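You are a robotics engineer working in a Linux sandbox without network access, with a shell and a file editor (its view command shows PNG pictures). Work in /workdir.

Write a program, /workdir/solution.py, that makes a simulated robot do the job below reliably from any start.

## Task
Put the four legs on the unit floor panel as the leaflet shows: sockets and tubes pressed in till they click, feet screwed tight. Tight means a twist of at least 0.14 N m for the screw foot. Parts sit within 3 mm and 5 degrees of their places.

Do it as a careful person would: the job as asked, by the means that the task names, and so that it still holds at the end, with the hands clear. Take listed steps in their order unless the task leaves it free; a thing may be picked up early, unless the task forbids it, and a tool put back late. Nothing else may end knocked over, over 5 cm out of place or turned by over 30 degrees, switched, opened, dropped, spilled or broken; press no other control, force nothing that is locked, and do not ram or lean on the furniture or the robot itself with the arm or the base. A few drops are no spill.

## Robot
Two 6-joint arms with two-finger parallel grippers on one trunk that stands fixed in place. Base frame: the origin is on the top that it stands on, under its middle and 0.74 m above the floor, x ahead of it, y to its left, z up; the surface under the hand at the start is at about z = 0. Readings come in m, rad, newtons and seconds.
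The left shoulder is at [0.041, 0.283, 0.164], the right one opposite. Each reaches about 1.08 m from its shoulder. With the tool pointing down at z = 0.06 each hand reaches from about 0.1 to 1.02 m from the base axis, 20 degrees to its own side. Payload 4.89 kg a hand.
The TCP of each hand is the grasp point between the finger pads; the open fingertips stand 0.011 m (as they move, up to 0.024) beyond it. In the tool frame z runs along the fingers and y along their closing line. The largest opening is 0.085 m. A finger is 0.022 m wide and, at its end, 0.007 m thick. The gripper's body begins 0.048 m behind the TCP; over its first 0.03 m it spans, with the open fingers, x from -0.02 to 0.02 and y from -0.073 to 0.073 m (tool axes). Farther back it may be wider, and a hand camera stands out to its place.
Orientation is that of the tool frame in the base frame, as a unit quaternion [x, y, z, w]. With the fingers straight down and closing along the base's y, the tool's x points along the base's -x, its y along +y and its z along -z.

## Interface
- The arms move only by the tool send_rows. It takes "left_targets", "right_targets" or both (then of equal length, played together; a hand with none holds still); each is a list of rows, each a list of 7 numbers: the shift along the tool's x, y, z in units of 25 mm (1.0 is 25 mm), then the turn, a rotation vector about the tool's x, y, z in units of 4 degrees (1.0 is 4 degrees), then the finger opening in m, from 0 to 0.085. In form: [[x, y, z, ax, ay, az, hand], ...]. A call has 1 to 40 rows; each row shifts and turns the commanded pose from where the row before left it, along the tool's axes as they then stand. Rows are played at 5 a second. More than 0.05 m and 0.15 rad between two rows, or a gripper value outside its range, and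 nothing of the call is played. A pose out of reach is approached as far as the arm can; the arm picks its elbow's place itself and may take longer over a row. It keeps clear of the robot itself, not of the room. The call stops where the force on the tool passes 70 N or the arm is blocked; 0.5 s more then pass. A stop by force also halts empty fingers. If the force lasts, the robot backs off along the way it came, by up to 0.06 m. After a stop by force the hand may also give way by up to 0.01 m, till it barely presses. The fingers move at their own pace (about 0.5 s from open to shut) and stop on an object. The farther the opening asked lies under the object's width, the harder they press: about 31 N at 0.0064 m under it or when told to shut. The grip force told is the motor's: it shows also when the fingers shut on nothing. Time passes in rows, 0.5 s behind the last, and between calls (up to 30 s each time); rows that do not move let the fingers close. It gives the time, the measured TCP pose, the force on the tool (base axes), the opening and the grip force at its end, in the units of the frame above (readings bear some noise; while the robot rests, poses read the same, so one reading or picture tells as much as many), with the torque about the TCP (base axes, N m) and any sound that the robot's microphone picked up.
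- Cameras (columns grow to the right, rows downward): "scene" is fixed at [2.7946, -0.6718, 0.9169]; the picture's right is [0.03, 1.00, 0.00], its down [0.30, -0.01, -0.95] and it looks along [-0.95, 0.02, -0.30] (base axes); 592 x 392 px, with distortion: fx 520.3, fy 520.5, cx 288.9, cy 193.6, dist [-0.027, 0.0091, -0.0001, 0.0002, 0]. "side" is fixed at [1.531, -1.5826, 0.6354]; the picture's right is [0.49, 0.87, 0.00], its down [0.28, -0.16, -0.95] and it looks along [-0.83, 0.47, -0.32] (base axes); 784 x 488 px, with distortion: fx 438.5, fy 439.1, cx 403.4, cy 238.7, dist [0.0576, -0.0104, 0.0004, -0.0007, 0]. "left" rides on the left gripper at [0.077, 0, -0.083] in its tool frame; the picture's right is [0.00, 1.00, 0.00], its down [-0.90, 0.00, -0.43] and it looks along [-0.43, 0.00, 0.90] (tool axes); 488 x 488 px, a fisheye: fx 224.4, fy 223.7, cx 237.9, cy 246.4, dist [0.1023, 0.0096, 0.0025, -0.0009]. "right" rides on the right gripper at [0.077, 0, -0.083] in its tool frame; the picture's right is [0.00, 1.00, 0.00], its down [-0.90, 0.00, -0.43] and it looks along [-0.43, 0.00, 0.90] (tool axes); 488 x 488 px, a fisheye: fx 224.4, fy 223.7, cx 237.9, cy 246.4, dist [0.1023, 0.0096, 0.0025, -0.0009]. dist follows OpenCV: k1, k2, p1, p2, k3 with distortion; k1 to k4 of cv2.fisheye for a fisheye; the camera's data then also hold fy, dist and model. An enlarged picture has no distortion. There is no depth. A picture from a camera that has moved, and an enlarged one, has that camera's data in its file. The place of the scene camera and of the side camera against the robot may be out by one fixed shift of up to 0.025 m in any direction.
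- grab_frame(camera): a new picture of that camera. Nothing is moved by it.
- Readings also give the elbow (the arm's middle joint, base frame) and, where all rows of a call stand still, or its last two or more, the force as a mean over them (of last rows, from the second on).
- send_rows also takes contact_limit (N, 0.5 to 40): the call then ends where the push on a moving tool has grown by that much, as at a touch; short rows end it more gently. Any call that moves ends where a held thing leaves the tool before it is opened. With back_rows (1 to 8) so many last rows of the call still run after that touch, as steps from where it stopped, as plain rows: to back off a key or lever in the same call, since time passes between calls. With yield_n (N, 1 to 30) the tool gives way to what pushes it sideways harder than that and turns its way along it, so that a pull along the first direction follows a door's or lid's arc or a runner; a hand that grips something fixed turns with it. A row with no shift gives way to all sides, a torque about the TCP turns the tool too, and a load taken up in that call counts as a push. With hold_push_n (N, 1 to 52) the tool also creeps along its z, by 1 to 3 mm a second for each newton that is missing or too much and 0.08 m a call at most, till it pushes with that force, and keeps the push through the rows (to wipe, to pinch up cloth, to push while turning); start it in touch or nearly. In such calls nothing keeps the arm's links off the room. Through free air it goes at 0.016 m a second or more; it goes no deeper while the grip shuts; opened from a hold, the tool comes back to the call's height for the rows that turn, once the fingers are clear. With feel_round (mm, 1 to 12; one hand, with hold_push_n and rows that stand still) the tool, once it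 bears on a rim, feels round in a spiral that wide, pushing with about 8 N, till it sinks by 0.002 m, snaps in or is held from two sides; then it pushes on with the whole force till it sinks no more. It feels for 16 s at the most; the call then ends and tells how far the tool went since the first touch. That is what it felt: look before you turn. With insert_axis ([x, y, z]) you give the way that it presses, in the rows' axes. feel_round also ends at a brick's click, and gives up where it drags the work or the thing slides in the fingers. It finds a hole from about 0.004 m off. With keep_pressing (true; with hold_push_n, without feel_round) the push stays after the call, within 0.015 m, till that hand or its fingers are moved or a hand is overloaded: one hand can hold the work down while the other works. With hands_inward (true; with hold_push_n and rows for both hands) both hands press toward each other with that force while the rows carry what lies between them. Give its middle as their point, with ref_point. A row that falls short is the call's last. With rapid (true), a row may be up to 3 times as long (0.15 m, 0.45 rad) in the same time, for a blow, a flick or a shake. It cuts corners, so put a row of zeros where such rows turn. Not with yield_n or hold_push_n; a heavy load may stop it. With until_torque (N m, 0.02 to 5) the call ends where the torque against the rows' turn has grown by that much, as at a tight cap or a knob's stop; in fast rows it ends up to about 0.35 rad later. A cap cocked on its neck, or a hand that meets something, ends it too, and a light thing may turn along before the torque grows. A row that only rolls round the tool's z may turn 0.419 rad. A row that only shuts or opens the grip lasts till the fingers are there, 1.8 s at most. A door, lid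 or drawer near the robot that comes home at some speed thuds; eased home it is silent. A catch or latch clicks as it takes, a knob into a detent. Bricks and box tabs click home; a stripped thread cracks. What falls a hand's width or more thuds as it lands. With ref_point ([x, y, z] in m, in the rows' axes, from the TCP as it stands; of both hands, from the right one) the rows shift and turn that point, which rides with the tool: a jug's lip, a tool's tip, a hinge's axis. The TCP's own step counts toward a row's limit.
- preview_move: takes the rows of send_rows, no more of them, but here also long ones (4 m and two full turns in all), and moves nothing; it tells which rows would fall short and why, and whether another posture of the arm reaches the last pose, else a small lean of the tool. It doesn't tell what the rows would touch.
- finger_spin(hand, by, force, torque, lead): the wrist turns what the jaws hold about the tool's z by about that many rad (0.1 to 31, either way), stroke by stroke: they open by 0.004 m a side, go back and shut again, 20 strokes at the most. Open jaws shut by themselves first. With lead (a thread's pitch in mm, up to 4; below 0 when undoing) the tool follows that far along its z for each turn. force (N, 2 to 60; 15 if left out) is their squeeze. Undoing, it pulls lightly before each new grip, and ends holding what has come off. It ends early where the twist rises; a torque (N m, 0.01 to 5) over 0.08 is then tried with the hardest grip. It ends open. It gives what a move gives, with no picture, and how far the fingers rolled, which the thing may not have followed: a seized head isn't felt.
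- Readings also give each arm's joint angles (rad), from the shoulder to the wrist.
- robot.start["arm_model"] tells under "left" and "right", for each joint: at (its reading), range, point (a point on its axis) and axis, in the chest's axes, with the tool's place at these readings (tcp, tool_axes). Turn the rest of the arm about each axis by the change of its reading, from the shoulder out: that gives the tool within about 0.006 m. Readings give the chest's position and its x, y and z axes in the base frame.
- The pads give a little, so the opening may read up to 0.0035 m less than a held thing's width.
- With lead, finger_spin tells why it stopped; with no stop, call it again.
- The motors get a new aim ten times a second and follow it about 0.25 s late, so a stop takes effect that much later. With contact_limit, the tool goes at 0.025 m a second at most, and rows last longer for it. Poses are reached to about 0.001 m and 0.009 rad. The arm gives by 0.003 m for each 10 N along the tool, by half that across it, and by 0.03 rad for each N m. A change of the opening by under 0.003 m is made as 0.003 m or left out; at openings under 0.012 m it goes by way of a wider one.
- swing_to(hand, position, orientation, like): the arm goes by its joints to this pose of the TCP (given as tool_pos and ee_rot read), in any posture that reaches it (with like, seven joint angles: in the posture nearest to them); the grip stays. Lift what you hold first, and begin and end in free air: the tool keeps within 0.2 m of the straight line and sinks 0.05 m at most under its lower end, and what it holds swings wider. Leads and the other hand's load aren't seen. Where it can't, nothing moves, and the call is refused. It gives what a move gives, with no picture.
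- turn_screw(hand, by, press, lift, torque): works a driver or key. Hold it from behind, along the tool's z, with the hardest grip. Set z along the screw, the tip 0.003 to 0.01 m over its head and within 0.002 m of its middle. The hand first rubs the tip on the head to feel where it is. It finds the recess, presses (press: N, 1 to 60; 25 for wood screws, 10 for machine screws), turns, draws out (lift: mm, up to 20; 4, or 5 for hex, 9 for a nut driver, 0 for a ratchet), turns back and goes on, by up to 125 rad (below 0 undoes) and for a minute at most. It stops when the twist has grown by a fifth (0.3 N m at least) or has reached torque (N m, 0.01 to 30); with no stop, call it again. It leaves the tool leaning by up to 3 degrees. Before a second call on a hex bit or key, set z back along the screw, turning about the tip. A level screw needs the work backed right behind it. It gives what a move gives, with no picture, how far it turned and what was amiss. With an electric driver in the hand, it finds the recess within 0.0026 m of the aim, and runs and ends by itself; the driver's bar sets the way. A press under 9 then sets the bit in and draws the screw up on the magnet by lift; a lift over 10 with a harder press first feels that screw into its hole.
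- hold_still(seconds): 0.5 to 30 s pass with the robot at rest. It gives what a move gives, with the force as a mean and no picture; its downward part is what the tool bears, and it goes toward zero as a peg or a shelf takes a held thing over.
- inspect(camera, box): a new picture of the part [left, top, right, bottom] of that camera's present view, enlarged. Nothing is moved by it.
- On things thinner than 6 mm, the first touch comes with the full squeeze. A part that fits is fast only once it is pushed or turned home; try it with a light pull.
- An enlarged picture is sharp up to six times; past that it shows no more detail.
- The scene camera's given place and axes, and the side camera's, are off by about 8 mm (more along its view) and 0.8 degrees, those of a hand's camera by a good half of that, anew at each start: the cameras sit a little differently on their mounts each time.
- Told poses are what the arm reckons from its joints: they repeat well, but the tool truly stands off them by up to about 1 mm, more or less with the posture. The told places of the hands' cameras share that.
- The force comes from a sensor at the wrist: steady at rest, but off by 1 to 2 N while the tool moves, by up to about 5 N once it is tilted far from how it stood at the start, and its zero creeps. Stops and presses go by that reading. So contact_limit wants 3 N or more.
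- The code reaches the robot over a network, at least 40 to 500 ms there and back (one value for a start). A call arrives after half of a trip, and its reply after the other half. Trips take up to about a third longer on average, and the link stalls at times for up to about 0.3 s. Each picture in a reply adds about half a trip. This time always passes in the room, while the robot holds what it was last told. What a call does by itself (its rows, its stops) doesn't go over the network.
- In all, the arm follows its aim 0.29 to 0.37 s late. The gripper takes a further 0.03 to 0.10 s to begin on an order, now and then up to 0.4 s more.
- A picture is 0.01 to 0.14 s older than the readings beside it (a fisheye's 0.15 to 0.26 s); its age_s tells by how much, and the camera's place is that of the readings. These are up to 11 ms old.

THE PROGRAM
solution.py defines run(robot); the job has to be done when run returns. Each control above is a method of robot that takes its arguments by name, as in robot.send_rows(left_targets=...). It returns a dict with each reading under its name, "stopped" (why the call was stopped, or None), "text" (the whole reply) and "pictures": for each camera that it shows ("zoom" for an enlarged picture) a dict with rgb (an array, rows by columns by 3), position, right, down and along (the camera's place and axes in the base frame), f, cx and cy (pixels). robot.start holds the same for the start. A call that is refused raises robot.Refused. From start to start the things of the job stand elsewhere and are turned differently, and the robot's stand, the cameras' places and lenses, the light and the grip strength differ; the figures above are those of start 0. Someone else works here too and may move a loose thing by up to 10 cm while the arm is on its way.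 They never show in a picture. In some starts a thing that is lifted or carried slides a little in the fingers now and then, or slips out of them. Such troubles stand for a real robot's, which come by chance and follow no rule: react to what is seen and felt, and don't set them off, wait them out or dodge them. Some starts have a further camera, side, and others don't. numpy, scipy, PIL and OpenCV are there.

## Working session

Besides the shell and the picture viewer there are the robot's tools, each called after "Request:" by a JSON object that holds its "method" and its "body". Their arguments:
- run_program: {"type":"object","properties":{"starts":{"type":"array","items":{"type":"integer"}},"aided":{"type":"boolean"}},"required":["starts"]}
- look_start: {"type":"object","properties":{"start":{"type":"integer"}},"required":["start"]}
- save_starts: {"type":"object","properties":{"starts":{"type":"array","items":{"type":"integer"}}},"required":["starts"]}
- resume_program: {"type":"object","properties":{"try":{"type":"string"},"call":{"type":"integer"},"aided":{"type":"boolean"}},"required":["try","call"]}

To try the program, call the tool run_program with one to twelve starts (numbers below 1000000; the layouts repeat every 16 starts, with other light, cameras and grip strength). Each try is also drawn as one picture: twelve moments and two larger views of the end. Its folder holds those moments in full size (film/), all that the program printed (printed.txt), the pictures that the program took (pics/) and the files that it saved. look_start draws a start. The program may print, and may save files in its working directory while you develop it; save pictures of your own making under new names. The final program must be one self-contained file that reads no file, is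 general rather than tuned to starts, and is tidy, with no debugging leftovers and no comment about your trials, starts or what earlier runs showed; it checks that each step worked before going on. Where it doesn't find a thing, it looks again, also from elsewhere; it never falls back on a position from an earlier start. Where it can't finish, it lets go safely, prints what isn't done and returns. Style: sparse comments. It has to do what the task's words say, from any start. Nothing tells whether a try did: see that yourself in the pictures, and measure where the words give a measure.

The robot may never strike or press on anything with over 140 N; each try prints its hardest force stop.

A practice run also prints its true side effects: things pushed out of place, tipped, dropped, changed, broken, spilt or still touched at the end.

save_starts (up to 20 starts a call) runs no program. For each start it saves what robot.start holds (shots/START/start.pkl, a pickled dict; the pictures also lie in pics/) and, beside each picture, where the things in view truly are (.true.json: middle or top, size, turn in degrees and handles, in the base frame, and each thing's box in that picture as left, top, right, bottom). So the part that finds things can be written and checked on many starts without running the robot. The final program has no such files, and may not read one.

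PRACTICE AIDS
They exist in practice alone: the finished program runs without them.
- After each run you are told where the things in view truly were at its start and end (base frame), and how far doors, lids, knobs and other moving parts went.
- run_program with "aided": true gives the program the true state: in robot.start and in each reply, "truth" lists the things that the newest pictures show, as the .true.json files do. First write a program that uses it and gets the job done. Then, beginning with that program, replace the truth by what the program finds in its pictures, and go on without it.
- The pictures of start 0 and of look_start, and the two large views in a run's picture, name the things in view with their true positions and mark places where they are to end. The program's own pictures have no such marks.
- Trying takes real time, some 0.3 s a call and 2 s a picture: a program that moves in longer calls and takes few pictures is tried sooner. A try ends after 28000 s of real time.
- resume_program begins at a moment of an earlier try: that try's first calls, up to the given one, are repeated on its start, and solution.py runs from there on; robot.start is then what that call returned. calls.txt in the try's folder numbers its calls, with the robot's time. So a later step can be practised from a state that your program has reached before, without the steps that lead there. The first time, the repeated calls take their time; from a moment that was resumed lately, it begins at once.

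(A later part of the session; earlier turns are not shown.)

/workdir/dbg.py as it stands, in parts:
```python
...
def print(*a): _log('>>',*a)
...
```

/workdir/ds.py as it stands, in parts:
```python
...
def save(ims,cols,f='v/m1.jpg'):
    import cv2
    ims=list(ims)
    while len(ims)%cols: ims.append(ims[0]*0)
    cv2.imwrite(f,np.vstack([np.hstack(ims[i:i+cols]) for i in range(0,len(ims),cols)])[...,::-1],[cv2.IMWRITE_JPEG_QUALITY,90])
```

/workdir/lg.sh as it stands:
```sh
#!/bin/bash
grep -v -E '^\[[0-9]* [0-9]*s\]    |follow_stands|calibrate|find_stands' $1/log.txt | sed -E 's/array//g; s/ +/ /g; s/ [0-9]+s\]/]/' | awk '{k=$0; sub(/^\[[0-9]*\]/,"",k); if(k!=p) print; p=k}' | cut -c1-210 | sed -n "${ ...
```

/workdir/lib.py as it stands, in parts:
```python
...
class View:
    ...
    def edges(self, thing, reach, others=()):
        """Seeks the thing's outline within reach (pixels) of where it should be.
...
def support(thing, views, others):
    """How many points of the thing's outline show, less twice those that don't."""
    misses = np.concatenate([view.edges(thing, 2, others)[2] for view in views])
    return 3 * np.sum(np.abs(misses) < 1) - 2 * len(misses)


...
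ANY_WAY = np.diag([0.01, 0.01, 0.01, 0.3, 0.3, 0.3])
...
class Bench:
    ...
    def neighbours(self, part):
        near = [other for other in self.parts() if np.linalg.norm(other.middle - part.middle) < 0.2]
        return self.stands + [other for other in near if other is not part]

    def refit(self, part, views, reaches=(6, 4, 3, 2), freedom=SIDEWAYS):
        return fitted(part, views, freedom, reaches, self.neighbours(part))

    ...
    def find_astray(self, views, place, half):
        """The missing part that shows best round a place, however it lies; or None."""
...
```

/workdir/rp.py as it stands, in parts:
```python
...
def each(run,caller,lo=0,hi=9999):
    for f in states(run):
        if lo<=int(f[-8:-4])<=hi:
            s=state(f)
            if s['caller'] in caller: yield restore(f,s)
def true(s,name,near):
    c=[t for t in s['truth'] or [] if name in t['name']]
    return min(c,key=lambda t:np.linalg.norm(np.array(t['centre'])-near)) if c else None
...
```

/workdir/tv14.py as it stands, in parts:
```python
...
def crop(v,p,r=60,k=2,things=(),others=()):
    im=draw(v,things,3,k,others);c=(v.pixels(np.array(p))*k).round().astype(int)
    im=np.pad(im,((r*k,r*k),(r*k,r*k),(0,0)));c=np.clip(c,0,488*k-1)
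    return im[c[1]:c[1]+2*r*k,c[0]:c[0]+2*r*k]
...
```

```bash
cd /workdir && cat src/h_job.py
```

```text
# ---------------------------------------------------------------- the job

TIGHT = 0.2      # N m; the task asks for 0.14
PATIENCE = 9     # setbacks in a row


class Job(Planner):
    def __init__(self, robot):
        super().__init__(robot)
        self.explored = False
        self.in_doubt = False   # whether to look round before going on
        self.reassured = False  # whether the last step was such a look
        self.plan = None        # how the part in hand was taken
        self.tight = set()
        self.displaced = {}     # where the stands belong that have been slid aside

    def use(self, arm):
        self.park(self.other(arm))
        self.working = arm

    def go(self, arm, goal):
        if not self.travel(arm, goal):
            raise Trouble(f"no free way for the {arm.hand} arm")

    def reach(self, arm, goal, what, slack=0.0):
        arm.move(goal, stride=0.005, contact_limit=6)
        if arm.stopped and np.linalg.norm(arm.tool.origin - goal.origin) > slack:
            raise Trouble(f"the fingers met something on their way to the {what}")

    def let_go(self, arm):
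        arm.held = None
        arm.fingers(min(arm.width + ROOM, WIDE_OPEN))
        arm.move(backed(arm.tool, STAND_OFF))

    def pick(self, plan):
        arm, part, kind = plan.arm, plan.part, plan.part.kind
        self.use(arm)
        arm.opening = opening_for(part)
        self.failed_grips.append(plan.tool)
        for _ in range(3):
            self.go(arm, backed(plan.tool, LOOK_FROM))
            seen, share = self.refit(part, [self.look(arm)], (10, 7, 5, 3, 2))
            unmoved = np.linalg.norm(seen.origin - part.origin) < 0.005
            if not share > (0.4 if unmoved and part.fallen else 0.55):
                self.loose.remove(part)
                raise Trouble(f"the {kind.name} isn't where it was")
            if not (unmoved and part.fallen):   # many views have placed a fallen part
                part.origin = seen.origin
            if unmoved:
                break
        arm.move(backed(plan.tool, LOOK_FROM - 0.02))
        self.reach(arm, plan.tool, kind.name, slack=0.013 * part.fallen)
        arm.fingers(0)
        self.loose.remove(part)
        if arm.width < kind.width - 0.005 or (arm.width > kind.width + 0.005 and abs(plan.lean) <= LEANS[-1]):
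            raise Trouble(f"the fingers didn't close on the {kind.name}")
        self.failed_grips.pop()
        self.plan, arm.held = plan, arm.tool.seeing(replace(part, sunk=0))
        arm.held.origin[1] = 0
        arm.move(arm.tool.nudged(lift(part)), stride=0.012)

    def lay(self, plan):
        """Sets the part in hand down where the plan would take it from."""
        self.go(plan.arm, plan.tool.nudged(lift(plan.part)))
        plan.arm.move(plan.tool.nudged(-0.008 * UP), stride=0.003, contact_limit=4)
        self.let_go(plan.arm)
        self.in_doubt = True

    def hover(self, arm, place):
        """Goes to place(), which rides with the panel, and looks whether the panel is still there."""
        for _ in range(3):
            goal = place()
            self.go(arm, goal)
            view = self.look(arm)
            if not self.find_panel([view]) and not self.reassured:
                break
            if np.linalg.norm(place().origin - goal.origin) < 0.008:
                return view
        raise Trouble("the panel doesn't show where it was")

    def check_hold(self, arm, view, thoroughly):
        """Corrects for a part that has slid down in the fingers or, if thoroughly, turned; tells whether it shows."""
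        part, (x, y, _) = arm.tool.carrying(arm.held), arm.tool.axes.T
        freedom = [np.r_[0.02 * part.axes[:, 2], 0, 0, 0], np.r_[0.002 * y, 0, 0, 0]]
        freedom += [np.r_[0.01 * x, 0, 0, 0], np.r_[0, 0, 0, 0.1 * y]] * thoroughly
        guesses = (part.nudged(-share * part.length * part.axes[:, 2]) for share in (0, 0.15, 0.3))
        finds = [fitted(guess, [view], np.array(freedom).T, (10, 6, 4, 3), self.parts(), slack=2) for guess in guesses]
        seen = next(iter(best_first(finds, SEEN)), None)
        if seen and (thoroughly or seen.origin[2] < part.origin[2] - 0.004):
            arm.held = arm.tool.seeing(seen)
            arm.held.origin[1] = 0
        return bool(seen)

    def insert(self, arm):
        kind, again = arm.held.kind, self.plan.attempts > 0
        for hole in sorted(self.open_holes(kind), key=lambda n: n != self.plan.hole):
            costs, spins = self.putting(arm, kind, hole, arm.held.seeing(TCP))
            if costs.min() < np.inf:
                break
        else:
            self.lay(self.plan)
            raise Trouble(f"no hole is within reach of the {arm.hand} hand")
        spin = SPINS[np.argmin(costs + 0.05 * np.abs(spins - arm.joints[5]))]

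        def at(height):
            return spun(upright(kind, self.hole(hole), height), spin).carrying(arm.held.seeing(TCP))

        view = self.hover(arm, lambda: at(kind.mouth + STAND_OFF))
        shows, weight = self.check_hold(arm, view, thoroughly=again), arm.pull
        self.plan.attempts += 1
        arm.move(at(kind.mouth + 0.4 * arm.held.length))
        arm.move(at(kind.home - 0.01), stride=0.002, contact_limit=5)
        if arm.stopped and self.seat(arm, weight, at_any_height=again and shows):
            self.legs[hole].append(kind)
            return self.let_go(arm)
        arm.move(at(kind.mouth + STAND_OFF), stride=0.01)
        if self.plan.attempts > 2:
            self.lay(self.plan)
        raise Trouble(f"the {kind.name} doesn't go in")

    def seat(self, arm, weight, at_any_height):
        """From the first touch on: feels for the hole and presses till the part clicks; a foot has only to enter."""
        kind, clicks, down = arm.held.kind, arm.clicks, (-UP @ arm.tool.axes).tolist()

        def entered():
            height = arm.tool.placed(arm.held.origin)[2]
            return kind.home + 0.002 < height < kind.mouth - 0.012 if kind is FOOT else height < kind.mouth - 0.005

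        for search in {}, {"feel_round": 4}:
            if at_any_height or not entered():
                arm.wait(6, hold_push_n=8, insert_axis=down, **search)
        if kind is FOOT:
            return entered()
        for push in 24, 32:
            if arm.clicks == clicks and (at_any_height or entered()):
                arm.wait(8, hold_push_n=push, insert_axis=down)
        return arm.clicks > clicks or self.resists_a_pull(arm, weight)

    def resists_a_pull(self, arm, weight):
        for _ in range(12):
            arm.move(arm.tool.nudged(0.002 * UP))
            if arm.pull - weight > 5:
                return True
        return False

    def screw(self, hole):
        """Turns a foot down stroke by stroke, till its twist says that it is tight."""
        choices = [(arm, *self.putting(arm, FOOT, hole, grip(FOOT, 0))) for arm in self.arms]
        arm, costs, spins = max(choices, key=lambda c: 0.2 * (c[0] is self.working) - np.minimum(c[1], 5).mean())
        if np.isfinite(costs).mean() < 0.7:
            raise Trouble("no hand can turn the foot")
        self.use(arm)
        sense = MIRROR[arm.hand][1]
        spin = SPINS[np.argmin(np.where(np.isfinite(costs), spins * sense, 9))]

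        def at(height):
            return spun(upright(FOOT, self.hole(hole), height), spin).carrying(grip(FOOT, 0))

        arm.opening = FOOT.width + ROOM
        self.hover(arm, lambda: at(FOOT.home + STAND_OFF))
        arm.move(at(FOOT.home + 0.04))
        self.reach(arm, at(FOOT.home + 0.004), "foot")
        for _ in range(8):
            if self.stroke(arm, hole, sense):
                break
            arm.fingers(FOOT.width + 0.012)
            arm.roll(-2.8 - arm.joints[5] * sense, 0.35)
        else:
            raise Trouble("the foot doesn't come tight")
        self.let_go(arm)
        if abs(self.feel_height(arm) - upright(FOOT, UP, FOOT.home).length - FOOT.home) > 0.004:
            raise Trouble("the foot is stiff, but not down")
        self.tight.add(hole)

    def stroke(self, arm, hole, sense):
        """Grips the foot and turns it as far as the wrist goes; tells whether it has come tight."""
        zero = arm.steady_twist()
        arm.fingers(0)
        if arm.width < TUBE.width + 0.005:
            self.legs[hole].remove(FOOT)
        if abs(arm.width - FOOT.width) > 0.005:
            raise Trouble("the fingers didn't close on the foot")
        arm.roll(min(2.2 - arm.joints[5] * sense, 5.2), 0.135, hold_push_n=4, until_torque=0.08)
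        stiff = bool(arm.stopped)
        for step in range(24):
            twist = arm.steady_twist() - zero
            if twist > TIGHT:
                return True
            if (twist < 0.05 and not (stiff and step < 8)) or arm.joints[5] * sense > 2.88:
                break
            arm.roll(0.04, 0.04)
        return False

    def feel_height(self, arm):
        """Touches what is under the hand with the shut fingertips, and gives its height."""
        above = arm.tool
        arm.fingers(0.02)
        arm.move(above.nudged(-STAND_OFF * UP), stride=0.003, contact_limit=4)
        height = arm.tool.origin[2] - fingertip(arm.width)
        arm.move(above)
        return height

    def slide(self, n, goal):
        """Slides a stand to the goal by a corner of its sheet."""
        for arm in self.working, self.other(self.working):
            self.park(arm, clear_of=np.vstack([stand.balls() for stand in self.stands[n].way_to(goal)]))
        choice = self.sliding(self.stands[n], goal)
        if not choice:
            raise Trouble("no hand can slide the leaflet")
        arm, held_by = choice
        self.use(arm)
        arm.opening = 2 * ROOM
        self.go(arm, backed(self.stands[n].carrying(held_by), STAND_OFF))
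        self.follow_stands([self.look(arm)])
        self.go(arm, backed(self.stands[n].carrying(held_by), STAND_OFF))
        self.reach(arm, self.stands[n].carrying(held_by), "leaflet")
        arm.fingers(0)
        arm.move(goal.carrying(held_by), stride=0.005, contact_limit=15)
        moved = arm.tool.carrying(held_by.seeing(TCP))
        self.stands[n] = level(Stand, moved.yaw).nudged(moved.origin * FLAT)
        arm.fingers(2 * ROOM)
        arm.move(backed(arm.tool, STAND_OFF))
        self.follow_stands(self.look_round(arm, self.panel.origin, 0.32))
        if np.linalg.norm(self.stands[n].origin - goal.origin) > 0.025:
            raise Trouble("the leaflet didn't slide to its place")

    def fit(self, kind):
        """Fits one more part, or does what that needs first."""
        if self.working.held:
            return self.insert(self.working)
        plans = self.plans(kind)
        blocked = [plan.part for plan in plans if not plan.arm]
        for part in blocked:
            take, lay = self.turning(part) if part.fallen else (None, None)
            if take:
                self.pick(take)
                return self.lay(lay)
        room = blocked and self.making_room()
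        if room:
            self.displaced.setdefault(room[0], self.stands[room[0]])
            return self.slide(*room)
        if len(blocked) == len(plans):
            raise Trouble(f"no {kind.name} is within reach")
        self.pick(min((plan for plan in plans if plan.arm), key=lambda plan: (not plan.part.fallen, plan.cost)))
        self.insert(self.working)

    def put_stands_back(self):
        for n, home in list(self.displaced.items()):
            if np.linalg.norm(self.stands[n].origin - home.origin) > 0.02:
                self.slide(n, home)
            del self.displaced[n]

    def back_off(self, arm):
        hemmed_in = arm.short
        if not arm.held:
            arm.fingers(min(arm.width + ROOM, WIDE_OPEN))
        if arm.tool.origin[2] < 0.22 or arm.leaning:
            pose = raised(arm.hand, arm.tool.pose, arm.tool.origin[2] + 0.05)
            arm.follow(line(arm.hand, arm.tool.pose, pose, 0.005), contact_limit=10)
        if hemmed_in:
            arm.move(arm.tool.nudged(MIRROR[arm.hand] * [0, -0.04, 0]), stride=0.005, contact_limit=6)

    def step(self):
        slack = [n for n, leg in enumerate(self.legs) if FOOT in leg and n not in self.tight]
        if not self.explored:
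            self.explore()
            self.explored, self.in_doubt = True, any(map(self.missing, KINDS))
        elif self.in_doubt:
            for arm in self.arms:
                if arm is self.working or arm.short or arm.leaning:
                    self.back_off(arm)
            self.survey(self.working.tool.origin * FLAT)
            self.in_doubt = False
        elif slack:
            self.screw(slack[0])
        elif len(self.tight) < 4:
            self.fit(KINDS[min(map(len, self.legs))])
        else:
            self.put_stands_back()

    def progress(self):
        return sum(map(len, self.legs)) + len(self.tight)

    def undone(self):
        counts = [(f"legs without their {kind.name}", len(self.open_holes(kind))) for kind in KINDS]
        counts += [("feet not tight", 4 - len(self.tight)), ("leaflets not put back", len(self.displaced))]
        return [f"{what}: {count}" for what, count in counts if count]

    def work(self):
        setbacks = 0
        for _ in range(150):
            before, surveying = self.progress(), self.in_doubt
            try:
                self.step()
            except Trouble as trouble:
                print(trouble)
                setbacks += 1
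                self.in_doubt = self.explored
            except Lost as loss:
                print(loss)
                return
            self.reassured = surveying
            if self.progress() > before:
                setbacks = 0
            if setbacks > PATIENCE or not self.undone():
                return

    def leave(self):
        """Lets go of everything and takes the hands out of the way."""
        chores = [partial(self.back_off, self.working), self.put_stands_back]
        chores += [partial(self.park, arm) for arm in self.arms]
        if self.working.held:
            chores.insert(0, partial(self.lay, self.plan))
        for chore in chores:
            try:
                chore()
            except Trouble as trouble:
                print(trouble)


def run(robot):
    job = Job(robot)
    try:
        job.work()
    finally:
        job.leave()
        print("not done: " + "; ".join(job.undone()) if job.undone() else "done")
```

```bash
cd /workdir && cat rp.py dbg.py h7.py tv14.py ds.py; ls runs/048_start177 | head -80
```

```text
# replay saved looks offline
import pickle,glob,re,os,numpy as np,builtins
from lib import *
from lib import _loads
np.set_printoptions(suppress=True,precision=3,linewidth=200)
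from tl import load
from ds import draw,save
class R:
    pic=None
    def grab_frame(self,camera): return {'pictures':{camera:self.pic}}
def states(run): return sorted(glob.glob(f'/workdir/runs/{run}/look_*.pkl'))
def state(f):
    s=_loads(open(f,'rb').read(),R());s['job'].swings={};return s
def restore(f,s=None):
    s=s or state(f);J=s['job'];arm=J.arms[s['hand']=='right'];d=os.path.dirname(f)
    pf=sorted([p for p in glob.glob(d+'/pics/*.png') if '/000_' not in p],key=lambda p:int(os.path.basename(p).split('_')[0]))
    s['file']=pf[s['pic']-1+len(pf)-len(glob.glob(d+'/look_*.pkl'))];J.robot.pic=load(s['file'])
    w=Arm.wait;Arm.wait=lambda *a,**k:None
    v=J.look(arm);Arm.wait=w
    return J,arm,v,s
def each(run,caller,lo=0,hi=9999):
    for f in states(run):
        if lo<=int(f[-8:-4])<=hi:
            s=state(f)
            if s['caller'] in caller: yield restore(f,s)
def true(s,name,near):
    c=[t for t in s['truth'] or [] if name in t['name']]
    return min(c,key=lambda t:np.linalg.norm(np.array(t['centre'])-near)) if c else None
def with_racks(run,J):
    J0=state(sorted(glob.glob(f'/workdir/runs/{run}/step_*'))[1])['job']
    J0.racks,J0.relief=[],[];J0.map_boards();J.racks,J.relief=J0.racks,J0.relief;return J


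# ======== development wrapper (not part of the final program)
import time,traceback,builtins,base64
np.set_printoptions(suppress=True,precision=4,linewidth=200)
class _R:
    _is_robot=1
    def __init__(s,r): s.r=r;s.start=r.start;s.Refused=r.Refused;s.n=0;s.t=0;s.truth=None;s.last=r.start;s.pics=0
    def __getattr__(s,name):
        def call(**k):
            o=getattr(s.r,name)(**k);s.n+=1;s.t=o.get('time_s',s.t)
            if name in('grab_frame','inspect'): s.truth=o.get('truth');s.pics+=1
            if 'left_tool_pos' in o: s.last=o
            opts={a:b for a,b in k.items() if 'targets' not in a and a!='insert_axis'}
            if name=='send_rows' and ((opts and opts!={'contact_limit':6}) or o['stopped'] or 'heard' in o['text']):
                h='left' if 'left_targets' in k else 'right'
                hd=[l.replace('tool went since the first touch','')[4:] if 'since' in l else l for l in o['text'].splitlines() if 'heard' in l or 'since the first' in l]
                st=(o['stopped'] or '');st=st[st.find(':')+2:][:36] if st else ''
                _log(f"   {h[0]} {' '.join(f'{a[:4]}={b}' for a,b in opts.items())} p={np.array(o[h+'_tool_pos'])} F={np.round(o[h+'_force'],1)} Tz={o[h+'_ft_torque'][2]} w={o[h+'_gripper_width']} {st} {hd or ''}")
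            return o
        return call
_rob=None;_job=None
def _log(*a): builtins.print(f'[{_rob.n} {_rob.t:.0f}s]',*a)
def print(*a): _log('>>',*a)
def _wrap(cls,name,fmt):
    f=getattr(cls,name)
    def g(self,*a,**k):
        r=f(self,*a,**k)
        try: m=fmt(self,r,*a,**k)
        except Exception as e: m='fmt '+repr(e)
        if m: _log(name,m)
        return r
    setattr(cls,name,g)
def _pre(cls,name,fmt):
    f=getattr(cls,name)
    def g(self,*a,**k):
        m=fmt(self,*a,**k)
        if m: _log(name,m)
        return f(self,*a,**k)
    setattr(cls,name,g)
def _saved(job,r,arm):
    names=[f.name for f in traceback.extract_stack() if f.name not in('g','_saved')]
    open(f'look_{_rob.n:04d}.pkl','wb').write(_dumps(dict(job=job,hand=arm.hand,caller=names[-1],stack=names,truth=_rob.truth,n=_rob.n,pic=_rob.pics)))
def _step(job):
    open(f'step_{_rob.n:04d}.pkl','wb').write(_dumps(dict(job=job,n=_rob.n)))
def _yaw(t): return round(float(np.degrees(t.yaw)),1)
def _true(part):
    c=[t for t in _rob.truth or [] if part.kind.name in t['name']]
    if not c: return ''
    t=min(c,key=lambda t:np.linalg.norm(np.array(t['centre'])-part.middle))
    return f"err {np.round((part.middle-t['centre'])*1000,1)} tilt {t['tilt']}"
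_wrap(Bench,'look',_saved)
_pre(Job,'step',_step)
_wrap(Bench,'calibrate',lambda s,r,arm,v:f'{arm.hand} {np.round(arm.mount*1000,1)} views {len(r)}')
_wrap(Bench,'find_stands',lambda s,r,*a,**k:[(x.origin[:2],_yaw(x)) for x in s.stands])
_wrap(Bench,'find_stored',lambda s,r,*a,**k:f'missing {[s.missing(k) for k in KINDS]}')
_wrap(Bench,'find_astray',lambda s,p,v,pl,h:any(map(s.missing,KINDS)) and f'{len(v)} {np.round(pl[:2],2)} {[s.missing(k) for k in KINDS]} '+str(p and (p.kind.name,np.round(p.middle,3),np.round(p.axes[:,2],2),int(support(p,v,s.neighbours(p))),_true(p))))
_pre(Job,'pick',lambda s,p:f'{p.part.kind.name} {p.part.middle} {p.arm.hand} spin {np.degrees(p.spin):.0f} lean {np.degrees(p.lean):.0f} hole {p.hole} cost {p.cost:.2f}')
_pre(Job,'lay',lambda s,p:f'{p.part.middle} {np.round(p.part.axes[:,2],2)}')
_pre(Job,'slide',lambda s,n,g:f'{n} {g.origin}')
_pre(Job,'screw',lambda s,h:f'hole {h}')
_wrap(Job,'feel_height',lambda s,r,a:f'{r:.4f}')
_wrap(Job,'stroke',lambda s,r,a,h,se:r and f'tight Tz={a.twist}')
_pre(Bench,'survey',lambda s,p,**k:f'{p}')
_ch=Job.check_hold
def _check(s,arm,view,thoroughly):
    h=arm.held;r=_ch(s,arm,view,thoroughly)
    _log('hold',_true(arm.tool.carrying(arm.held)),'' if h is arm.held else f'corrected by {np.round((arm.held.origin-h.origin)*1000,1)} {np.round(arm.held.axes[:,2]-h.axes[:,2],3)}')
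    return r
Job.check_hold=_check
_STATE=None
def _hook(job): pass
def run(robot):
    global _rob
    _rob=_R(robot)
    try:
        if _STATE:
            s=_loads(base64.b64decode(_STATE),_rob);job=s['job'];_rob.n=s['n'];job.swings={};job.reassured=False
            for a in job.arms: a.wait()
        else: job=Job(_rob)
        _hook(job)
        job.work();job.leave();print(job.undone() or 'done')
    except Exception: builtins.print(traceback.format_exc())
    _log('end')
_l00=_log
def _log(*a):
    open('log.txt','a').write(f'[{_rob.n} {_rob.t:.0f}s] '+' '.join(map(str,a))+'\n')
    if a[0] in('>>','end'): _l00(*a)
# test hook: drop parts on purpose, in mid-move
_P_DROP={'socket':0.25,'tube':0.5,'foot':0.5};_drop={'at':None};_rng=None
_pk=Job.pick
def _pick(s,p):
    global _rng
    if _rng is None: _rng=np.random.default_rng(int(abs(s.arms[0].mount[0])*1e7))
    _drop['at']=None
    if not p.part.fallen and _rng.random()<_P_DROP[p.part.kind.name]: _drop['at']=_rng.uniform(0.02,0.4)
    _pk(s,p)
Job.pick=_pick
_fo=Arm.follow
def _follow(s,path,**o):
    if s.held and _drop['at'] is not None and not o and not np.isnan(path).any():
        d=np.r_[0,np.cumsum(np.linalg.norm(np.diff(skeleton(s.hand,path)[1],axis=0),axis=1))]
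        if d[-1]>_drop['at']:
            k=min(int(np.searchsorted(d,_drop['at'])),36);_drop['at']=None
            _,tcp,axes=skeleton(s.hand,path[1:k+4])
            shift,turn=steps(np.vstack([s.tool.origin,tcp]),np.concatenate([[s.tool.axes],axes]))
            op=[0 if n<k-1 else min(s.width+0.02,.085) for n in range(len(shift))]
            _log('>> DROP',s.held.kind.name,tool_at(s.hand,path[k]).carrying(s.held).middle)
            s.call(s.robot.send_rows,**{s.hand+'_targets':np.c_[shift/0.025,np.degrees(turn)/4,op].tolist()})
            name,s.held=s.held.kind.name,None
            raise Trouble(f'the {name} has left')
        _drop['at']-=d[-1]
    _fo(s,path,**o)
Arm.follow=_follow
Job.screw=lambda s,h:s.tight.add(h)
_pk2=Job.pick
def _pick2(s,p):
    _pk2(s,p)
    if _rng.random()<0.04:
        d=_rng.uniform(0.02,0.1)*heading(np.float64(_rng.uniform(0,7)));s.panel=s.panel.nudged(d,_rng.uniform(-.2,.2)*UP);_log('>>','PANEL',d)
Job.pick=_pick2
from rp import *
import sys,cv2
def crop(v,p,r=60,k=2,things=(),others=()):
    im=draw(v,things,3,k,others);c=(v.pixels(np.array(p))*k).round().astype(int)
    im=np.pad(im,((r*k,r*k),(r*k,r*k),(0,0)));c=np.clip(c,0,488*k-1)
    return im[c[1]:c[1]+2*r*k,c[0]:c[0]+2*r*k]
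def odd(J,s):
    out=[]
    for t in s['truth']:
        k=[k for k in KINDS if k.name in t['name']]
        if k:
            c=np.array(t['centre'])
            if not any(np.linalg.norm(p.middle-c)<0.0045 and not p.fallen for p in J.parts() if p.kind is k[0]): out.append(t)
    return out
if __name__=='__main__':
    ims=[]
    for run,lo,hi in [('024_start59',150,161),('024_start59',89,100),('024_start33',202,214),('024_start33',260,275),('024_start26',329,340)]:
        L=list(each(run,['look_round'],lo,hi))[:4]
        J,a,v,s=L[-1]
        T={tuple(t['centre']):t for _,_,_,ss in L for t in odd(J,ss)}
        for t in T.values():
            builtins.print(run,lo,t['name'],t['centre'],t['tilt'],t['yaw'],t['foot_top_z'])
            if len(ims)<30 and t['centre'][2]>-0.1: ims+=[crop(v,t['centre']) for _,_,v,_ in L[:3]]
    save(ims,6)
# offline dataset helpers
import glob,re,os,json,numpy as np
from tl import load
from lay import layouts
def src(*names):
    g={}
    exec(compile(''.join(open('/workdir/src/'+n).read() for n in names),'src','exec'),g)
    return g
S=0.437;C=np.sqrt(1-S*S)
CAM=np.array([[0,1,0],[-C,0,-S],[-S,0,C]]).T
def tool(p):
    A=np.array([p['right'],p['down'],p['along']]).T@CAM.T
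    u,_,v=np.linalg.svd(A);A=u@v
    return p['position']-A@[0.077,0,-0.083],A
def pics(run):
    out=[]
    for f in sorted(glob.glob(f'/workdir/runs/{run}/pics/*_left.png')+glob.glob(f'/workdir/runs/{run}/pics/*_right.png')):
        if '/000_' in f: continue
        p=load(f);p['hand']='left' if 'left' in os.path.basename(f) else 'right';p['file']=f
        out.append(p)
    return out
RUNS=['015_start96','015_start98','015_start100','015_start103','015_start105','015_start110','015_start107','015_start111','014_start24','014_start13']
def lay(run): return layouts()[int(re.search(r'start(\d+)',run).group(1))%16]
def views(g,run,mounts):
    P=pics(run);V=[]
    home={}
    for p in P:
        t,A=tool(p);p['q']=g['joint_angles'](p['hand'],g['pose_of'](t,A))[0];p['A']=A;p['t']=t
    G=g['gripper_balls'](0.085)
    for k,p in enumerate(P):
        own=g['balls'](p['t']+G[:,:3]@p['A'].T,0);own[:,3]=G[:,3]+0.003
        palm=g['balls'](p['t']+np.array([[0,y,z] for y in(-.05,-.025,0,.025,.05) for z in(-.07,-.09)])@p['A'].T,0.022)
        B=[own,g['MAST'],*g['PEDESTAL'].values()]
        if not np.isnan(p['q'][0]): B.append(g['arm_balls'](p['hand'],p['q'],G)[0][:46])
        oq=[o['q'] for o in P[:8] if o['hand']!=p['hand'] and not np.isnan(o['q'][0])]
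        if k<8 and oq:
            q=np.mean(oq,0);q[3:5]=1.2,np.pi/2;q[1:3]=-0.2,1.4
            B.append(g['arm_balls']('left' if p['hand']=='right' else 'right',q,G)[0])
        v=g['View'](p,p['A'],mounts[p['hand']],np.vstack(B));v.hand=p['hand'];v.file=p['file'];V.append(v)
    return V
ALL=('a_geometry.py','b_things.py','c_vision.py','d_arm.py')
def draw(v,things,reach=4,k=1,others=()):
    import cv2
    a=v.rgb.copy();a[v.depth<2]=a[v.depth<2]*0.8+[0,30,0]
    a=cv2.resize(a.clip(0,255).astype(np.uint8),None,fx=k,fy=k,interpolation=cv2.INTER_CUBIC)
    for th in things:
        P,N,m=v.edges(th,reach,others)
        for p,mm in zip((v.pixels(P)+.5)*k-.5,m):
            col=(255,0,0) if np.isnan(mm) else (0,255,0) if abs(mm)<1 else (255,255,0) if mm>0 else (0,200,255)
            cv2.circle(a,tuple(np.round(p*8).astype(int)),8,col,-1,cv2.LINE_AA,3)
    return a
def save(ims,cols,f='v/m1.jpg'):
    import cv2
    ims=list(ims)
    while len(ims)%cols: ims.append(ims[0]*0)
    cv2.imwrite(f,np.vstack([np.hstack(ims[i:i+cols]) for i in range(0,len(ims),cols)])[...,::-1],[cv2.IMWRITE_JPEG_QUALITY,90])
calls.txt
film
film.png
log.txt
look_0007.pkl
look_0010.pkl
look_0013.pkl
look_0016.pkl
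look_0020.pkl
look_0023.pkl
look_0026.pkl
look_0029.pkl
look_0034.pkl
look_0037.pkl
look_0040.pkl
look_0043.pkl
look_0046.pkl
look_0049.pkl
look_0052.pkl
look_0056.pkl
look_0059.pkl
look_0062.pkl
look_0065.pkl
look_0068.pkl
look_0071.pkl
look_0074.pkl
look_0078.pkl
look_0085.pkl
look_0094.pkl
look_0103.pkl
look_0106.pkl
look_0109.pkl
look_0112.pkl
look_0116.pkl
look_0119.pkl
look_0122.pkl
look_0125.pkl
look_0128.pkl
look_0135.pkl
look_0143.pkl
look_0150.pkl
look_0159.pkl
look_0169.pkl
look_0172.pkl
look_0175.pkl
look_0178.pkl
look_0181.pkl
look_0184.pkl
look_0187.pkl
look_0190.pkl
look_0194.pkl
look_0197.pkl
look_0200.pkl
look_0203.pkl
look_0206.pkl
look_0219.pkl
look_0222.pkl
look_0225.pkl
look_0228.pkl
look_0232.pkl
look_0235.pkl
look_0238.pkl
look_0241.pkl
look_0245.pkl
look_0258.pkl
look_0261.pkl
look_0264.pkl
look_0267.pkl
look_0271.pkl
look_0274.pkl
look_0277.pkl
look_0280.pkl
look_0284.pkl
look_0291.pkl
look_0301.pkl
look_0311.pkl
look_0314.pkl
look_0317.pkl
look_0320.pkl
look_0324.pkl
```

```bash
cd /workdir && ./lg.sh runs/048_start177 1 2000 | tail -n 60; cat runs/048_start177/printed.txt | tail -n 30
```

```text
[203] find_astray 8 [ 0.66 -0.14] [1, 0, 0] ('socket', ([ 0.662, -0.138, 0.026]), ([-0.62, 0.72, -0.31]), 153, 'err [-0.5 -0.4 -0.4] tilt 108')
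[203] pick socket [ 0.6625 -0.1384 0.0256] left spin 180 lean -90 hole 0 cost 0.61
[210] lay [ 0.4944 -0.0812 0.047 ] [-0.17 0.98 0. ]
[216] survey [ 0.4924 -0.071 0. ]
[228] find_astray 4 [ 0.49 -0.07] [1, 0, 0] ('socket', ([ 0.492, -0.072, 0.043]), ([-0.02, 0.95, -0.32]), 272, 'err [-1. 0.4 -0.9] tilt 109')
[241] find_astray 8 [ 0.49 -0.07] [1, 0, 0] ('socket', ([ 0.492, -0.071, 0.043]), ([-0.02, 0.94, -0.33]), 542, 'err [-1. 0.5 -0.6] tilt 109')
[241] pick socket [ 0.492 -0.0715 0.0434] right spin 0 lean 90 hole 0 cost 0.28
[249] lay [ 0.4946 -0.0809 0.047 ] [1. 0. 0.]
[255] survey [ 0.5057 -0.08 0. ]
[267] find_astray 4 [ 0.51 -0.08] [1, 0, 0] ('socket', ([ 0.505, -0.082, 0.042]), ([ 0.92, 0.25, -0.28]), 175, 'err [ 0.9 0. -1.7] tilt 108')
[280] find_astray 8 [ 0.5 -0.08] [1, 0, 0] ('socket', ([ 0.505, -0.082, 0.043]), ([ 0.92, 0.26, -0.29]), 441, 'err [ 1.1 0.1 -0.8] tilt 108')
[280] pick socket [ 0.5051 -0.0819 0.0432] left spin 0 lean 45 hole 0 cost 4.68
[291] hold err [-0.2 -0.3 1.2] tilt 1 
[298] pick tube [0.4279 0.1957 0.059 ] left spin 345 lean -0 hole 1 cost 0.06
[305] >> DROP tube [0.472 0.1135 0.1467]
[306] >> the tube has left
[308] survey [0.4988 0.065 0. ]
[320] find_astray 4 [0.5 0.06] [0, 1, 0] None
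[333] find_astray 4 [0.55 0. ] [0, 1, 0] ('tube', ([0.505, 0.136, 0.014]), ([-0.78, -0.62, -0.03]), 49, 'err [-1.4 0.8 -0.9] tilt 90')
[346] find_astray 8 [0.5 0.14] [0, 1, 0] None
[358] find_astray 4 [0.55 0.3 ] [0, 1, 0] ('tube', ([0.504, 0.134, 0.014]), ([-0.78, -0.62, -0.04]), 116, 'err [-2.3 -0.8 -1.2] tilt 90')
[371] find_astray 8 [0.5 0.13] [0, 1, 0] ('tube', ([0.504, 0.135, 0.015]), ([0.78, 0.62, 0.03]), 70, 'err [-2. -0.2 -0.3] tilt 90')
[371] pick tube [0.504 0.1348 0.0147] left spin 0 lean 45 hole 1 cost 3.22
[378] >> the tube has left the left hand
[380] survey [0.5289 0.1552 0. ]
[392] find_astray 4 [0.53 0.16] [0, 1, 0] None
[404] find_astray 4 [0.55 0.3 ] [0, 1, 0] ('tube', ([0.502, 0.134, 0.014]), ([-0.76, -0.65, -0.04]), 48, 'err [-2.1 -0.6 -0.6] tilt 90')
[417] find_astray 8 [0.5 0.13] [0, 1, 0] None
[429] find_astray 4 [0.55 0. ] [0, 1, 0] ('tube', ([0.503, 0.136, 0.013]), ([0.76, 0.64, 0.05]), 49, 'err [-1.5 0.8 -2. ] tilt 90')
[442] find_astray 8 [0.5 0.14] [0, 1, 0] None
[454] find_astray 4 [0.25 0.3 ] [0, 1, 0] None
[467] find_astray 4 [0.25 0. ] [0, 1, 0] ('tube', ([0.503, 0.135, 0.017]), ([ 0.77, 0.64, -0.06]), 101, 'err [-1. -0.4 1.8] tilt 90')
[479] find_astray 8 [0.5 0.13] [0, 1, 0] None
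[491] find_astray 4 [0.85 0.3 ] [0, 1, 0] None
[504] find_astray 4 [0.85 0. ] [0, 1, 0] None
[516] find_astray 4 [0.55 0.6 ] [0, 1, 0] None
[529] find_astray 4 [ 0.55 -0.3 ] [0, 1, 0] None
[542] find_astray 4 [0.25 0.6 ] [0, 1, 0] None
[555] find_astray 4 [ 0.25 -0.3 ] [0, 1, 0] None
[568] find_astray 4 [0.85 0.6 ] [0, 1, 0] None
[581] find_astray 4 [ 0.85 -0.3 ] [0, 1, 0] None
[594] find_astray 4 [0.53 0.16] [0, 1, 0] None
[606] find_astray 4 [0.55 0.3 ] [0, 1, 0] ('tube', ([0.502, 0.135, 0.015]), ([0.77, 0.64, 0.06]), 50, 'err [-2.3 0.2 0.1] tilt 90')
[619] find_astray 8 [0.5 0.14] [0, 1, 0] None
[631] find_astray 4 [0.55 0. ] [0, 1, 0] None
[643] find_astray 4 [0.25 0.3 ] [0, 1, 0] None
[656] find_astray 4 [0.25 0. ] [0, 1, 0] ('tube', ([0.503, 0.135, 0.016]), ([-0.77, -0.63, 0.06]), 77, 'err [-1.1 0.4 0.9] tilt 90')
[668] find_astray 8 [0.5 0.14] [0, 1, 0] None
[680] find_astray 4 [0.85 0.3 ] [0, 1, 0] ('tube', ([0.504, 0.136, 0.019]), ([-0.76, -0.64, -0.09]), 34, 'err [-0.1 1.4 3.8] tilt 90')
[693] find_astray 8 [0.5 0.14] [0, 1, 0] None
[705] find_astray 4 [0.85 0. ] [0, 1, 0] None
[717] find_astray 4 [0.55 0.6 ] [0, 1, 0] None
[730] find_astray 4 [ 0.55 -0.3 ] [0, 1, 0] None
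[743] find_astray 4 [0.25 0.6 ] [0, 1, 0] None
[756] find_astray 4 [ 0.25 -0.3 ] [0, 1, 0] None
[769] find_astray 4 [0.85 0.6 ] [0, 1, 0] None
[782] find_astray 4 [ 0.85 -0.3 ] [0, 1, 0] None
[783] >> nowhere to be seen: tube
[784] >> ['legs without their tube: 4', 'legs without their foot: 4', 'feet not tight: 4']
[784] end
[98 208s] >> the socket has left the right hand
[164 377s] >> the socket has left
[306 747s] >> the tube has left
[378 928s] >> the tube has left the left hand
[783 1964s] >> nowhere to be seen: tube
[784 1965s] >> ['legs without their tube: 4', 'legs without their foot: 4', 'feet not tight: 4']
[784 1965s] end
```

```bash
cd /workdir && cat > tv34.py <<'E'
from tv14 import *
run='048_start177'
L=list(each(run,['look_round'],455,479))
J=L[-1][0];V=[l[2] for l in L];s=L[-1][3]
t=true(s,'tube',np.array([.504,.135,.015]));builtins.print(t)
for v in V: v.mount=v.mount
p=J.find_astray(V[:4],np.array([.25,0,0]),0.27)
builtins.print(p.middle,p.axes[:,2])
for v in V:
    m=v.edges(p,2,J.neighbours(p))[2];builtins.print(len(m),np.sum(np.abs(m)<1),np.sum(np.isnan(m)))
q,share=J.refit(p,V,(8,6,4,3,2),ANY_WAY);builtins.print(q.middle,share,support(q,V,J.neighbours(q)))
save([crop(v,p.middle,60,3,[q],J.neighbours(q)) for v in V],4)
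E
python3 tv34.py
```

```text
{'name': 'leg tube', 'centre': [0.504, 0.135, 0.015], 'size': [0.032, 0.03, 0.1], 'yaw': -48.0, 'tilt': 90, 'foot_top_z': [-0.005, 0.035]}
[0.503 0.135 0.017] [ 0.765  0.642 -0.055]
74 55 2
102 76 4
39 31 7
102 83 5
98 47 23
98 57 18
101 47 18
100 47 25
[0.503 0.135 0.016] 0.6726519337016574 19
```

View /workdir/v/m1.jpg

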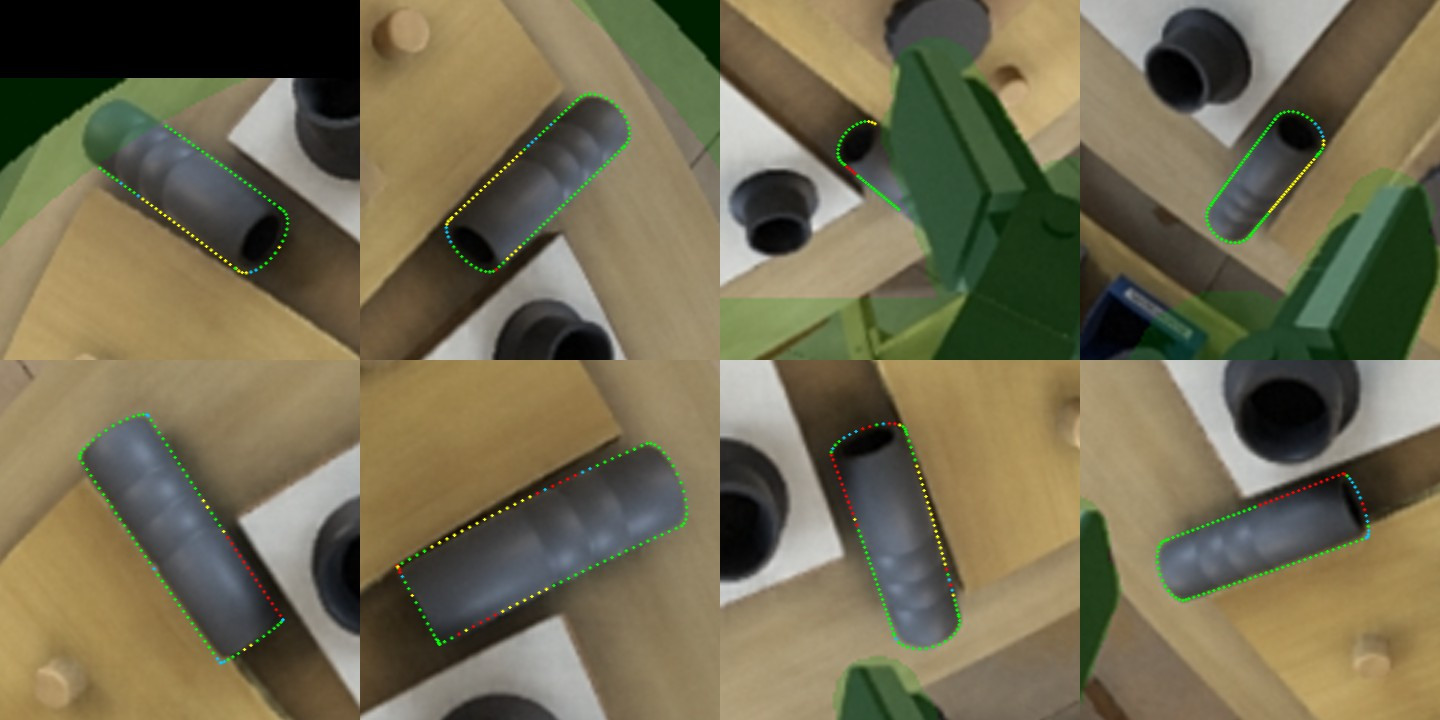

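```bash
cd /workdir && cat > st1.py <<'E'
import glob,re
n=0
for f in sorted(glob.glob('runs/*/log.txt')):
    L=[l for l in open(f) if 'find_astray' in l]
    for a,b in zip(L,L[1:]):
        if 'find_astray 4' in a and 'None' not in a and 'find_astray 8' in b:
            n+=1
            if 'None' in b: print(f.split('/')[1],re.sub(r'array|\s+',' ',a)[:170])
print(n)
E
python3 st1.py | cut -c1-200
```

```text
033_start146 [309 728s] find_astray 4 [ 0.66 -0.3 ] [0, 1, 0] ('tube',  ([ 0.779, -0.24 , 0.022]),  ([-0. , 1. , 0.01]), 87, 'err [ 2.1 0.2 -1.8] tilt 90') 
033_start152 [395 919s] find_astray 4 [ 0.4 -0.05] [0, 0, 1] ('foot',  ([ 0.225, -0.083, 0.024]),  ([ 0., 0., -1.]), 198, 'err [-0.3 -0.4 -0.4] tilt 180') 
038_start151 [424 974s] find_astray 4 [ 0.53 -0.07] [0, 1, 0] ('tube',  ([ 0.556, -0.052, 0.031]),  ([-0.87, -0.5 , 0.01]), 91, 'err [-0.7 0.2 -1.6] tilt 90') 
038_start151 [448 1037s] find_astray 4 [0.55 0. ] [0, 1, 0] ('tube',  ([ 0.556, -0.052, 0.031]),  ([0.87, 0.5 , 0.01]), 194, 'err [-0.7 -0.3 -1.9] tilt 90') 
038_start151 [474 1103s] find_astray 4 [ 0.55 -0.3 ] [0, 1, 0] ('tube',  ([ 0.557, -0.05 , 0.032]),  ([ 0.84, 0.53, -0.07]), 49, 'err [-0.1 1.6 -1.4] tilt 90') 
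038_start151 [499 1168s] find_astray 4 [0.25 0. ] [0, 1, 0] ('tube',  ([ 0.557, -0.051, 0.034]),  ([ 0.89, 0.45, -0.07]), 189, 'err [0. 1.1 0.6] tilt 90') 
038_start151 [523 1230s] find_astray 4 [0.85 0. ] [0, 1, 0] ('tube',  ([ 0.555, -0.052, 0.034]),  ([-0.88, -0.48, -0.06]), 97, 'err [-2. -0.4 0.6] tilt 90') 
038_start151 [549 1298s] find_astray 4 [ 0.25 -0.3 ] [0, 1, 0] ('tube',  ([ 0.558, -0.051, 0.032]),  ([-0.86, -0.5 , 0.06]), 106, 'err [ 1. 1.4 -0.9] tilt 90') 
038_start151 [798 1876s] find_astray 4 [0.52 0.05] [0, 0, 1] ('foot',  ([0.429, 0.036, 0.018]),  ([-0.73, 0.5 , 0.47]), 70, 'err [-0.4 0.2 -1.4] tilt 64') 
038_start151 [823 1943s] find_astray 4 [0.55 0. ] [0, 0, 1] ('foot',  ([0.429, 0.036, 0.02 ]),  ([-0.73, 0.51, 0.46]), 68, 'err [0. 0.3 1. ] tilt 64') 
038_start151 [848 2007s] find_astray 4 [0.55 0.3 ] [0, 0, 1] ('foot',  ([0.429, 0.035, 0.019]),  ([-0.73, 0.52, 0.45]), 137, 'err [-0.4 -1.4 -0.2] tilt 64') 
038_start151 [874 2074s] find_astray 4 [0.25 0. ] [0, 0, 1] ('foot',  ([0.429, 0.036, 0.018]),  ([-0.72, 0.51, 0.47]), 122, 'err [ 0.4 0.2 -1.3] tilt 64') 
038_start153 [361 959s] find_astray 4 [0.55 0.3 ] [0, 1, 0] ('tube',  ([0.46 , 0.306, 0.013]),  ([0.74, 0.67, 0.04]), 59, 'err [-0.2 0.6 -2.2] tilt 90') 
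038_start153 [486 1321s] find_astray 4 [0.55 0.3 ] [0, 1, 0] ('tube',  ([0.46 , 0.306, 0.012]),  ([0.75, 0.66, 0.06]), 44, 'err [-0.4 0.8 -2.6] tilt 90') 
038_start153 [526 1436s] find_astray 4 [0.55 0.6 ] [0, 1, 0] ('tube',  ([0.458, 0.308, 0.016]),  ([-0.72, -0.68, -0.08]), 89, 'err [-1.8 2.7 1.5] tilt 90') 
038_start153 [643 1769s] find_astray 4 [0.55 0.6 ] [0, 1, 0] ('tube',  ([0.458, 0.305, 0.014]),  ([0.72, 0.69, 0.08]), 39, 'err [-2.1 0.3 -1.3] tilt 90') 
038_start153 [802 2224s] find_astray 4 [0.55 0.6 ] [0, 1, 0] ('tube',  ([0.459, 0.308, 0.016]),  ([-0.72, -0.69, -0.09]), 46, 'err [-1.4 2.8 1.4] tilt 90') 
048_start177 [333 803s] find_astray 4 [0.55 0. ] [0, 1, 0] ('tube',  ([0.505, 0.136, 0.014]),  ([-0.78, -0.62, -0.03]), 49, 'err [-1.4 0.8 -0.9] tilt 90') 
048_start177 [404 984s] find_astray 4 [0.55 0.3 ] [0, 1, 0] ('tube',  ([0.502, 0.134, 0.014]),  ([-0.76, -0.65, -0.04]), 48, 'err [-2.1 -0.6 -0.6] tilt 90') 
048_start177 [429 1052s] find_astray 4 [0.55 0. ] [0, 1, 0] ('tube',  ([0.503, 0.136, 0.013]),  ([0.76, 0.64, 0.05]), 49, 'err [-1.5 0.8 -2. ] tilt 90') 
048_start177 [467 1149s] find_astray 4 [0.25 0. ] [0, 1, 0] ('tube',  ([0.503, 0.135, 0.017]),  ([ 0.77, 0.64, -0.06]), 101, 'err [-1. -0.4 1.8] tilt 90') 
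048_start177 [606 1499s] find_astray 4 [0.55 0.3 ] [0, 1, 0] ('tube',  ([0.502, 0.135, 0.015]),  ([0.77, 0.64, 0.06]), 50, 'err [-2.3 0.2 0.1] tilt 90') 
048_start177 [656 1628s] find_astray 4 [0.25 0. ] [0, 1, 0] ('tube',  ([0.503, 0.135, 0.016]),  ([-0.77, -0.63, 0.06]), 77, 'err [-1.1 0.4 0.9] tilt 90') 
048_start177 [680 1693s] find_astray 4 [0.85 0.3 ] [0, 1, 0] ('tube',  ([0.504, 0.136, 0.019]),  ([-0.76, -0.64, -0.09]), 34, 'err [-0.1 1.4 3.8] tilt 90') 
144
```

```bash
cd /workdir && ./lg.sh runs/048_start185 1 2000 | grep -n . | tail -n 32; echo; ./lg.sh runs/048_start176 1 2000 | grep -v 'None$' | tail -n 12
```

```text
61:[473] survey [0.4673 0.0268 0. ]
62:[485] pick foot [0.2896 0.279 0.037 ] left spin 0 lean -15 hole 2 cost 0.65
63:[493] >> DROP foot [0.296 0.2664 0.084 ]
64:[494] >> the foot has left
65:[496] survey [0.3248 0.2262 0. ]
66:[508] find_astray 4 [0.32 0.23] [0, 0, 1] ('foot', ([0.288, 0.278, 0.038]), ([0., 0., 1.]), 192, 'err [-0.7 -0.1 0.9] tilt 0')
67:[520] find_astray 8 [0.29 0.28] [0, 0, 1] ('foot', ([0.288, 0.278, 0.038]), ([0., 0., 1.]), 348, 'err [-0.6 -0. 0.8] tilt 0')
68:[520] pick foot [0.2884 0.278 0.0378] left spin 0 lean -15 hole 2 cost 0.50
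69:[530] hold err [ 0.2 -0.4 0.6] tilt 0 
70:[534] pick foot [0.2218 0.3546 0.037 ] left spin 345 lean -25 hole 1 cost 0.96
71:[544] hold err [ 0.3 0.7 -0.1] tilt 0 
72:[548] >> no foot is within reach
73:[549] survey [0.541 0.2517 0. ]
74:[561] >> no foot is within reach
75:[562] survey [0.5411 0.2515 0. ]
76:[574] >> no foot is within reach
77:[575] survey [0.5404 0.2517 0. ]
78:[588] >> no foot is within reach
79:[589] survey [0.5411 0.2518 0. ]
80:[601] >> no foot is within reach
81:[602] survey [0.5412 0.2516 0. ]
82:[614] >> no foot is within reach
83:[615] survey [0.5412 0.2518 0. ]
84:[627] >> no foot is within reach
85:[628] survey [0.5412 0.2516 0. ]
86:[640] >> no foot is within reach
87:[641] survey [0.5414 0.2519 0. ]
88:[653] >> no foot is within reach
89:[654] survey [0.542 0.252 0. ]
90:[667] >> no foot is within reach
91:[669] >> ['legs without their foot: 1', 'feet not tight: 1']
92:[669] end

[271] pick tube [ 0.4363 -0.0116 0.0318] left spin 15 lean 60 hole 2 cost 3.26
[281] hold err [-0.6 0.4 -0.6] tilt 1 
[286] pick tube [ 0.8927 -0.3555 0.059 ] right spin 345 lean -0 hole 3 cost 0.84
[302] hold err [ 0.4 -0.6 -0.4] tilt 0 
[307] pick foot [0.2233 0.0614 0.037 ] right spin 60 lean -0 hole 3 cost 0.37
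[314] >> DROP foot [0.2232 0.06 0.3627]
[315] >> the foot has left
[316] survey [0.2242 0.0592 0. ]
[699] >> nowhere to be seen: foot
[700] slide 0 [ 0.299 -0.3331 0. ]
[729] >> ['legs without their foot: 4', 'feet not tight: 4']
[729] end
```

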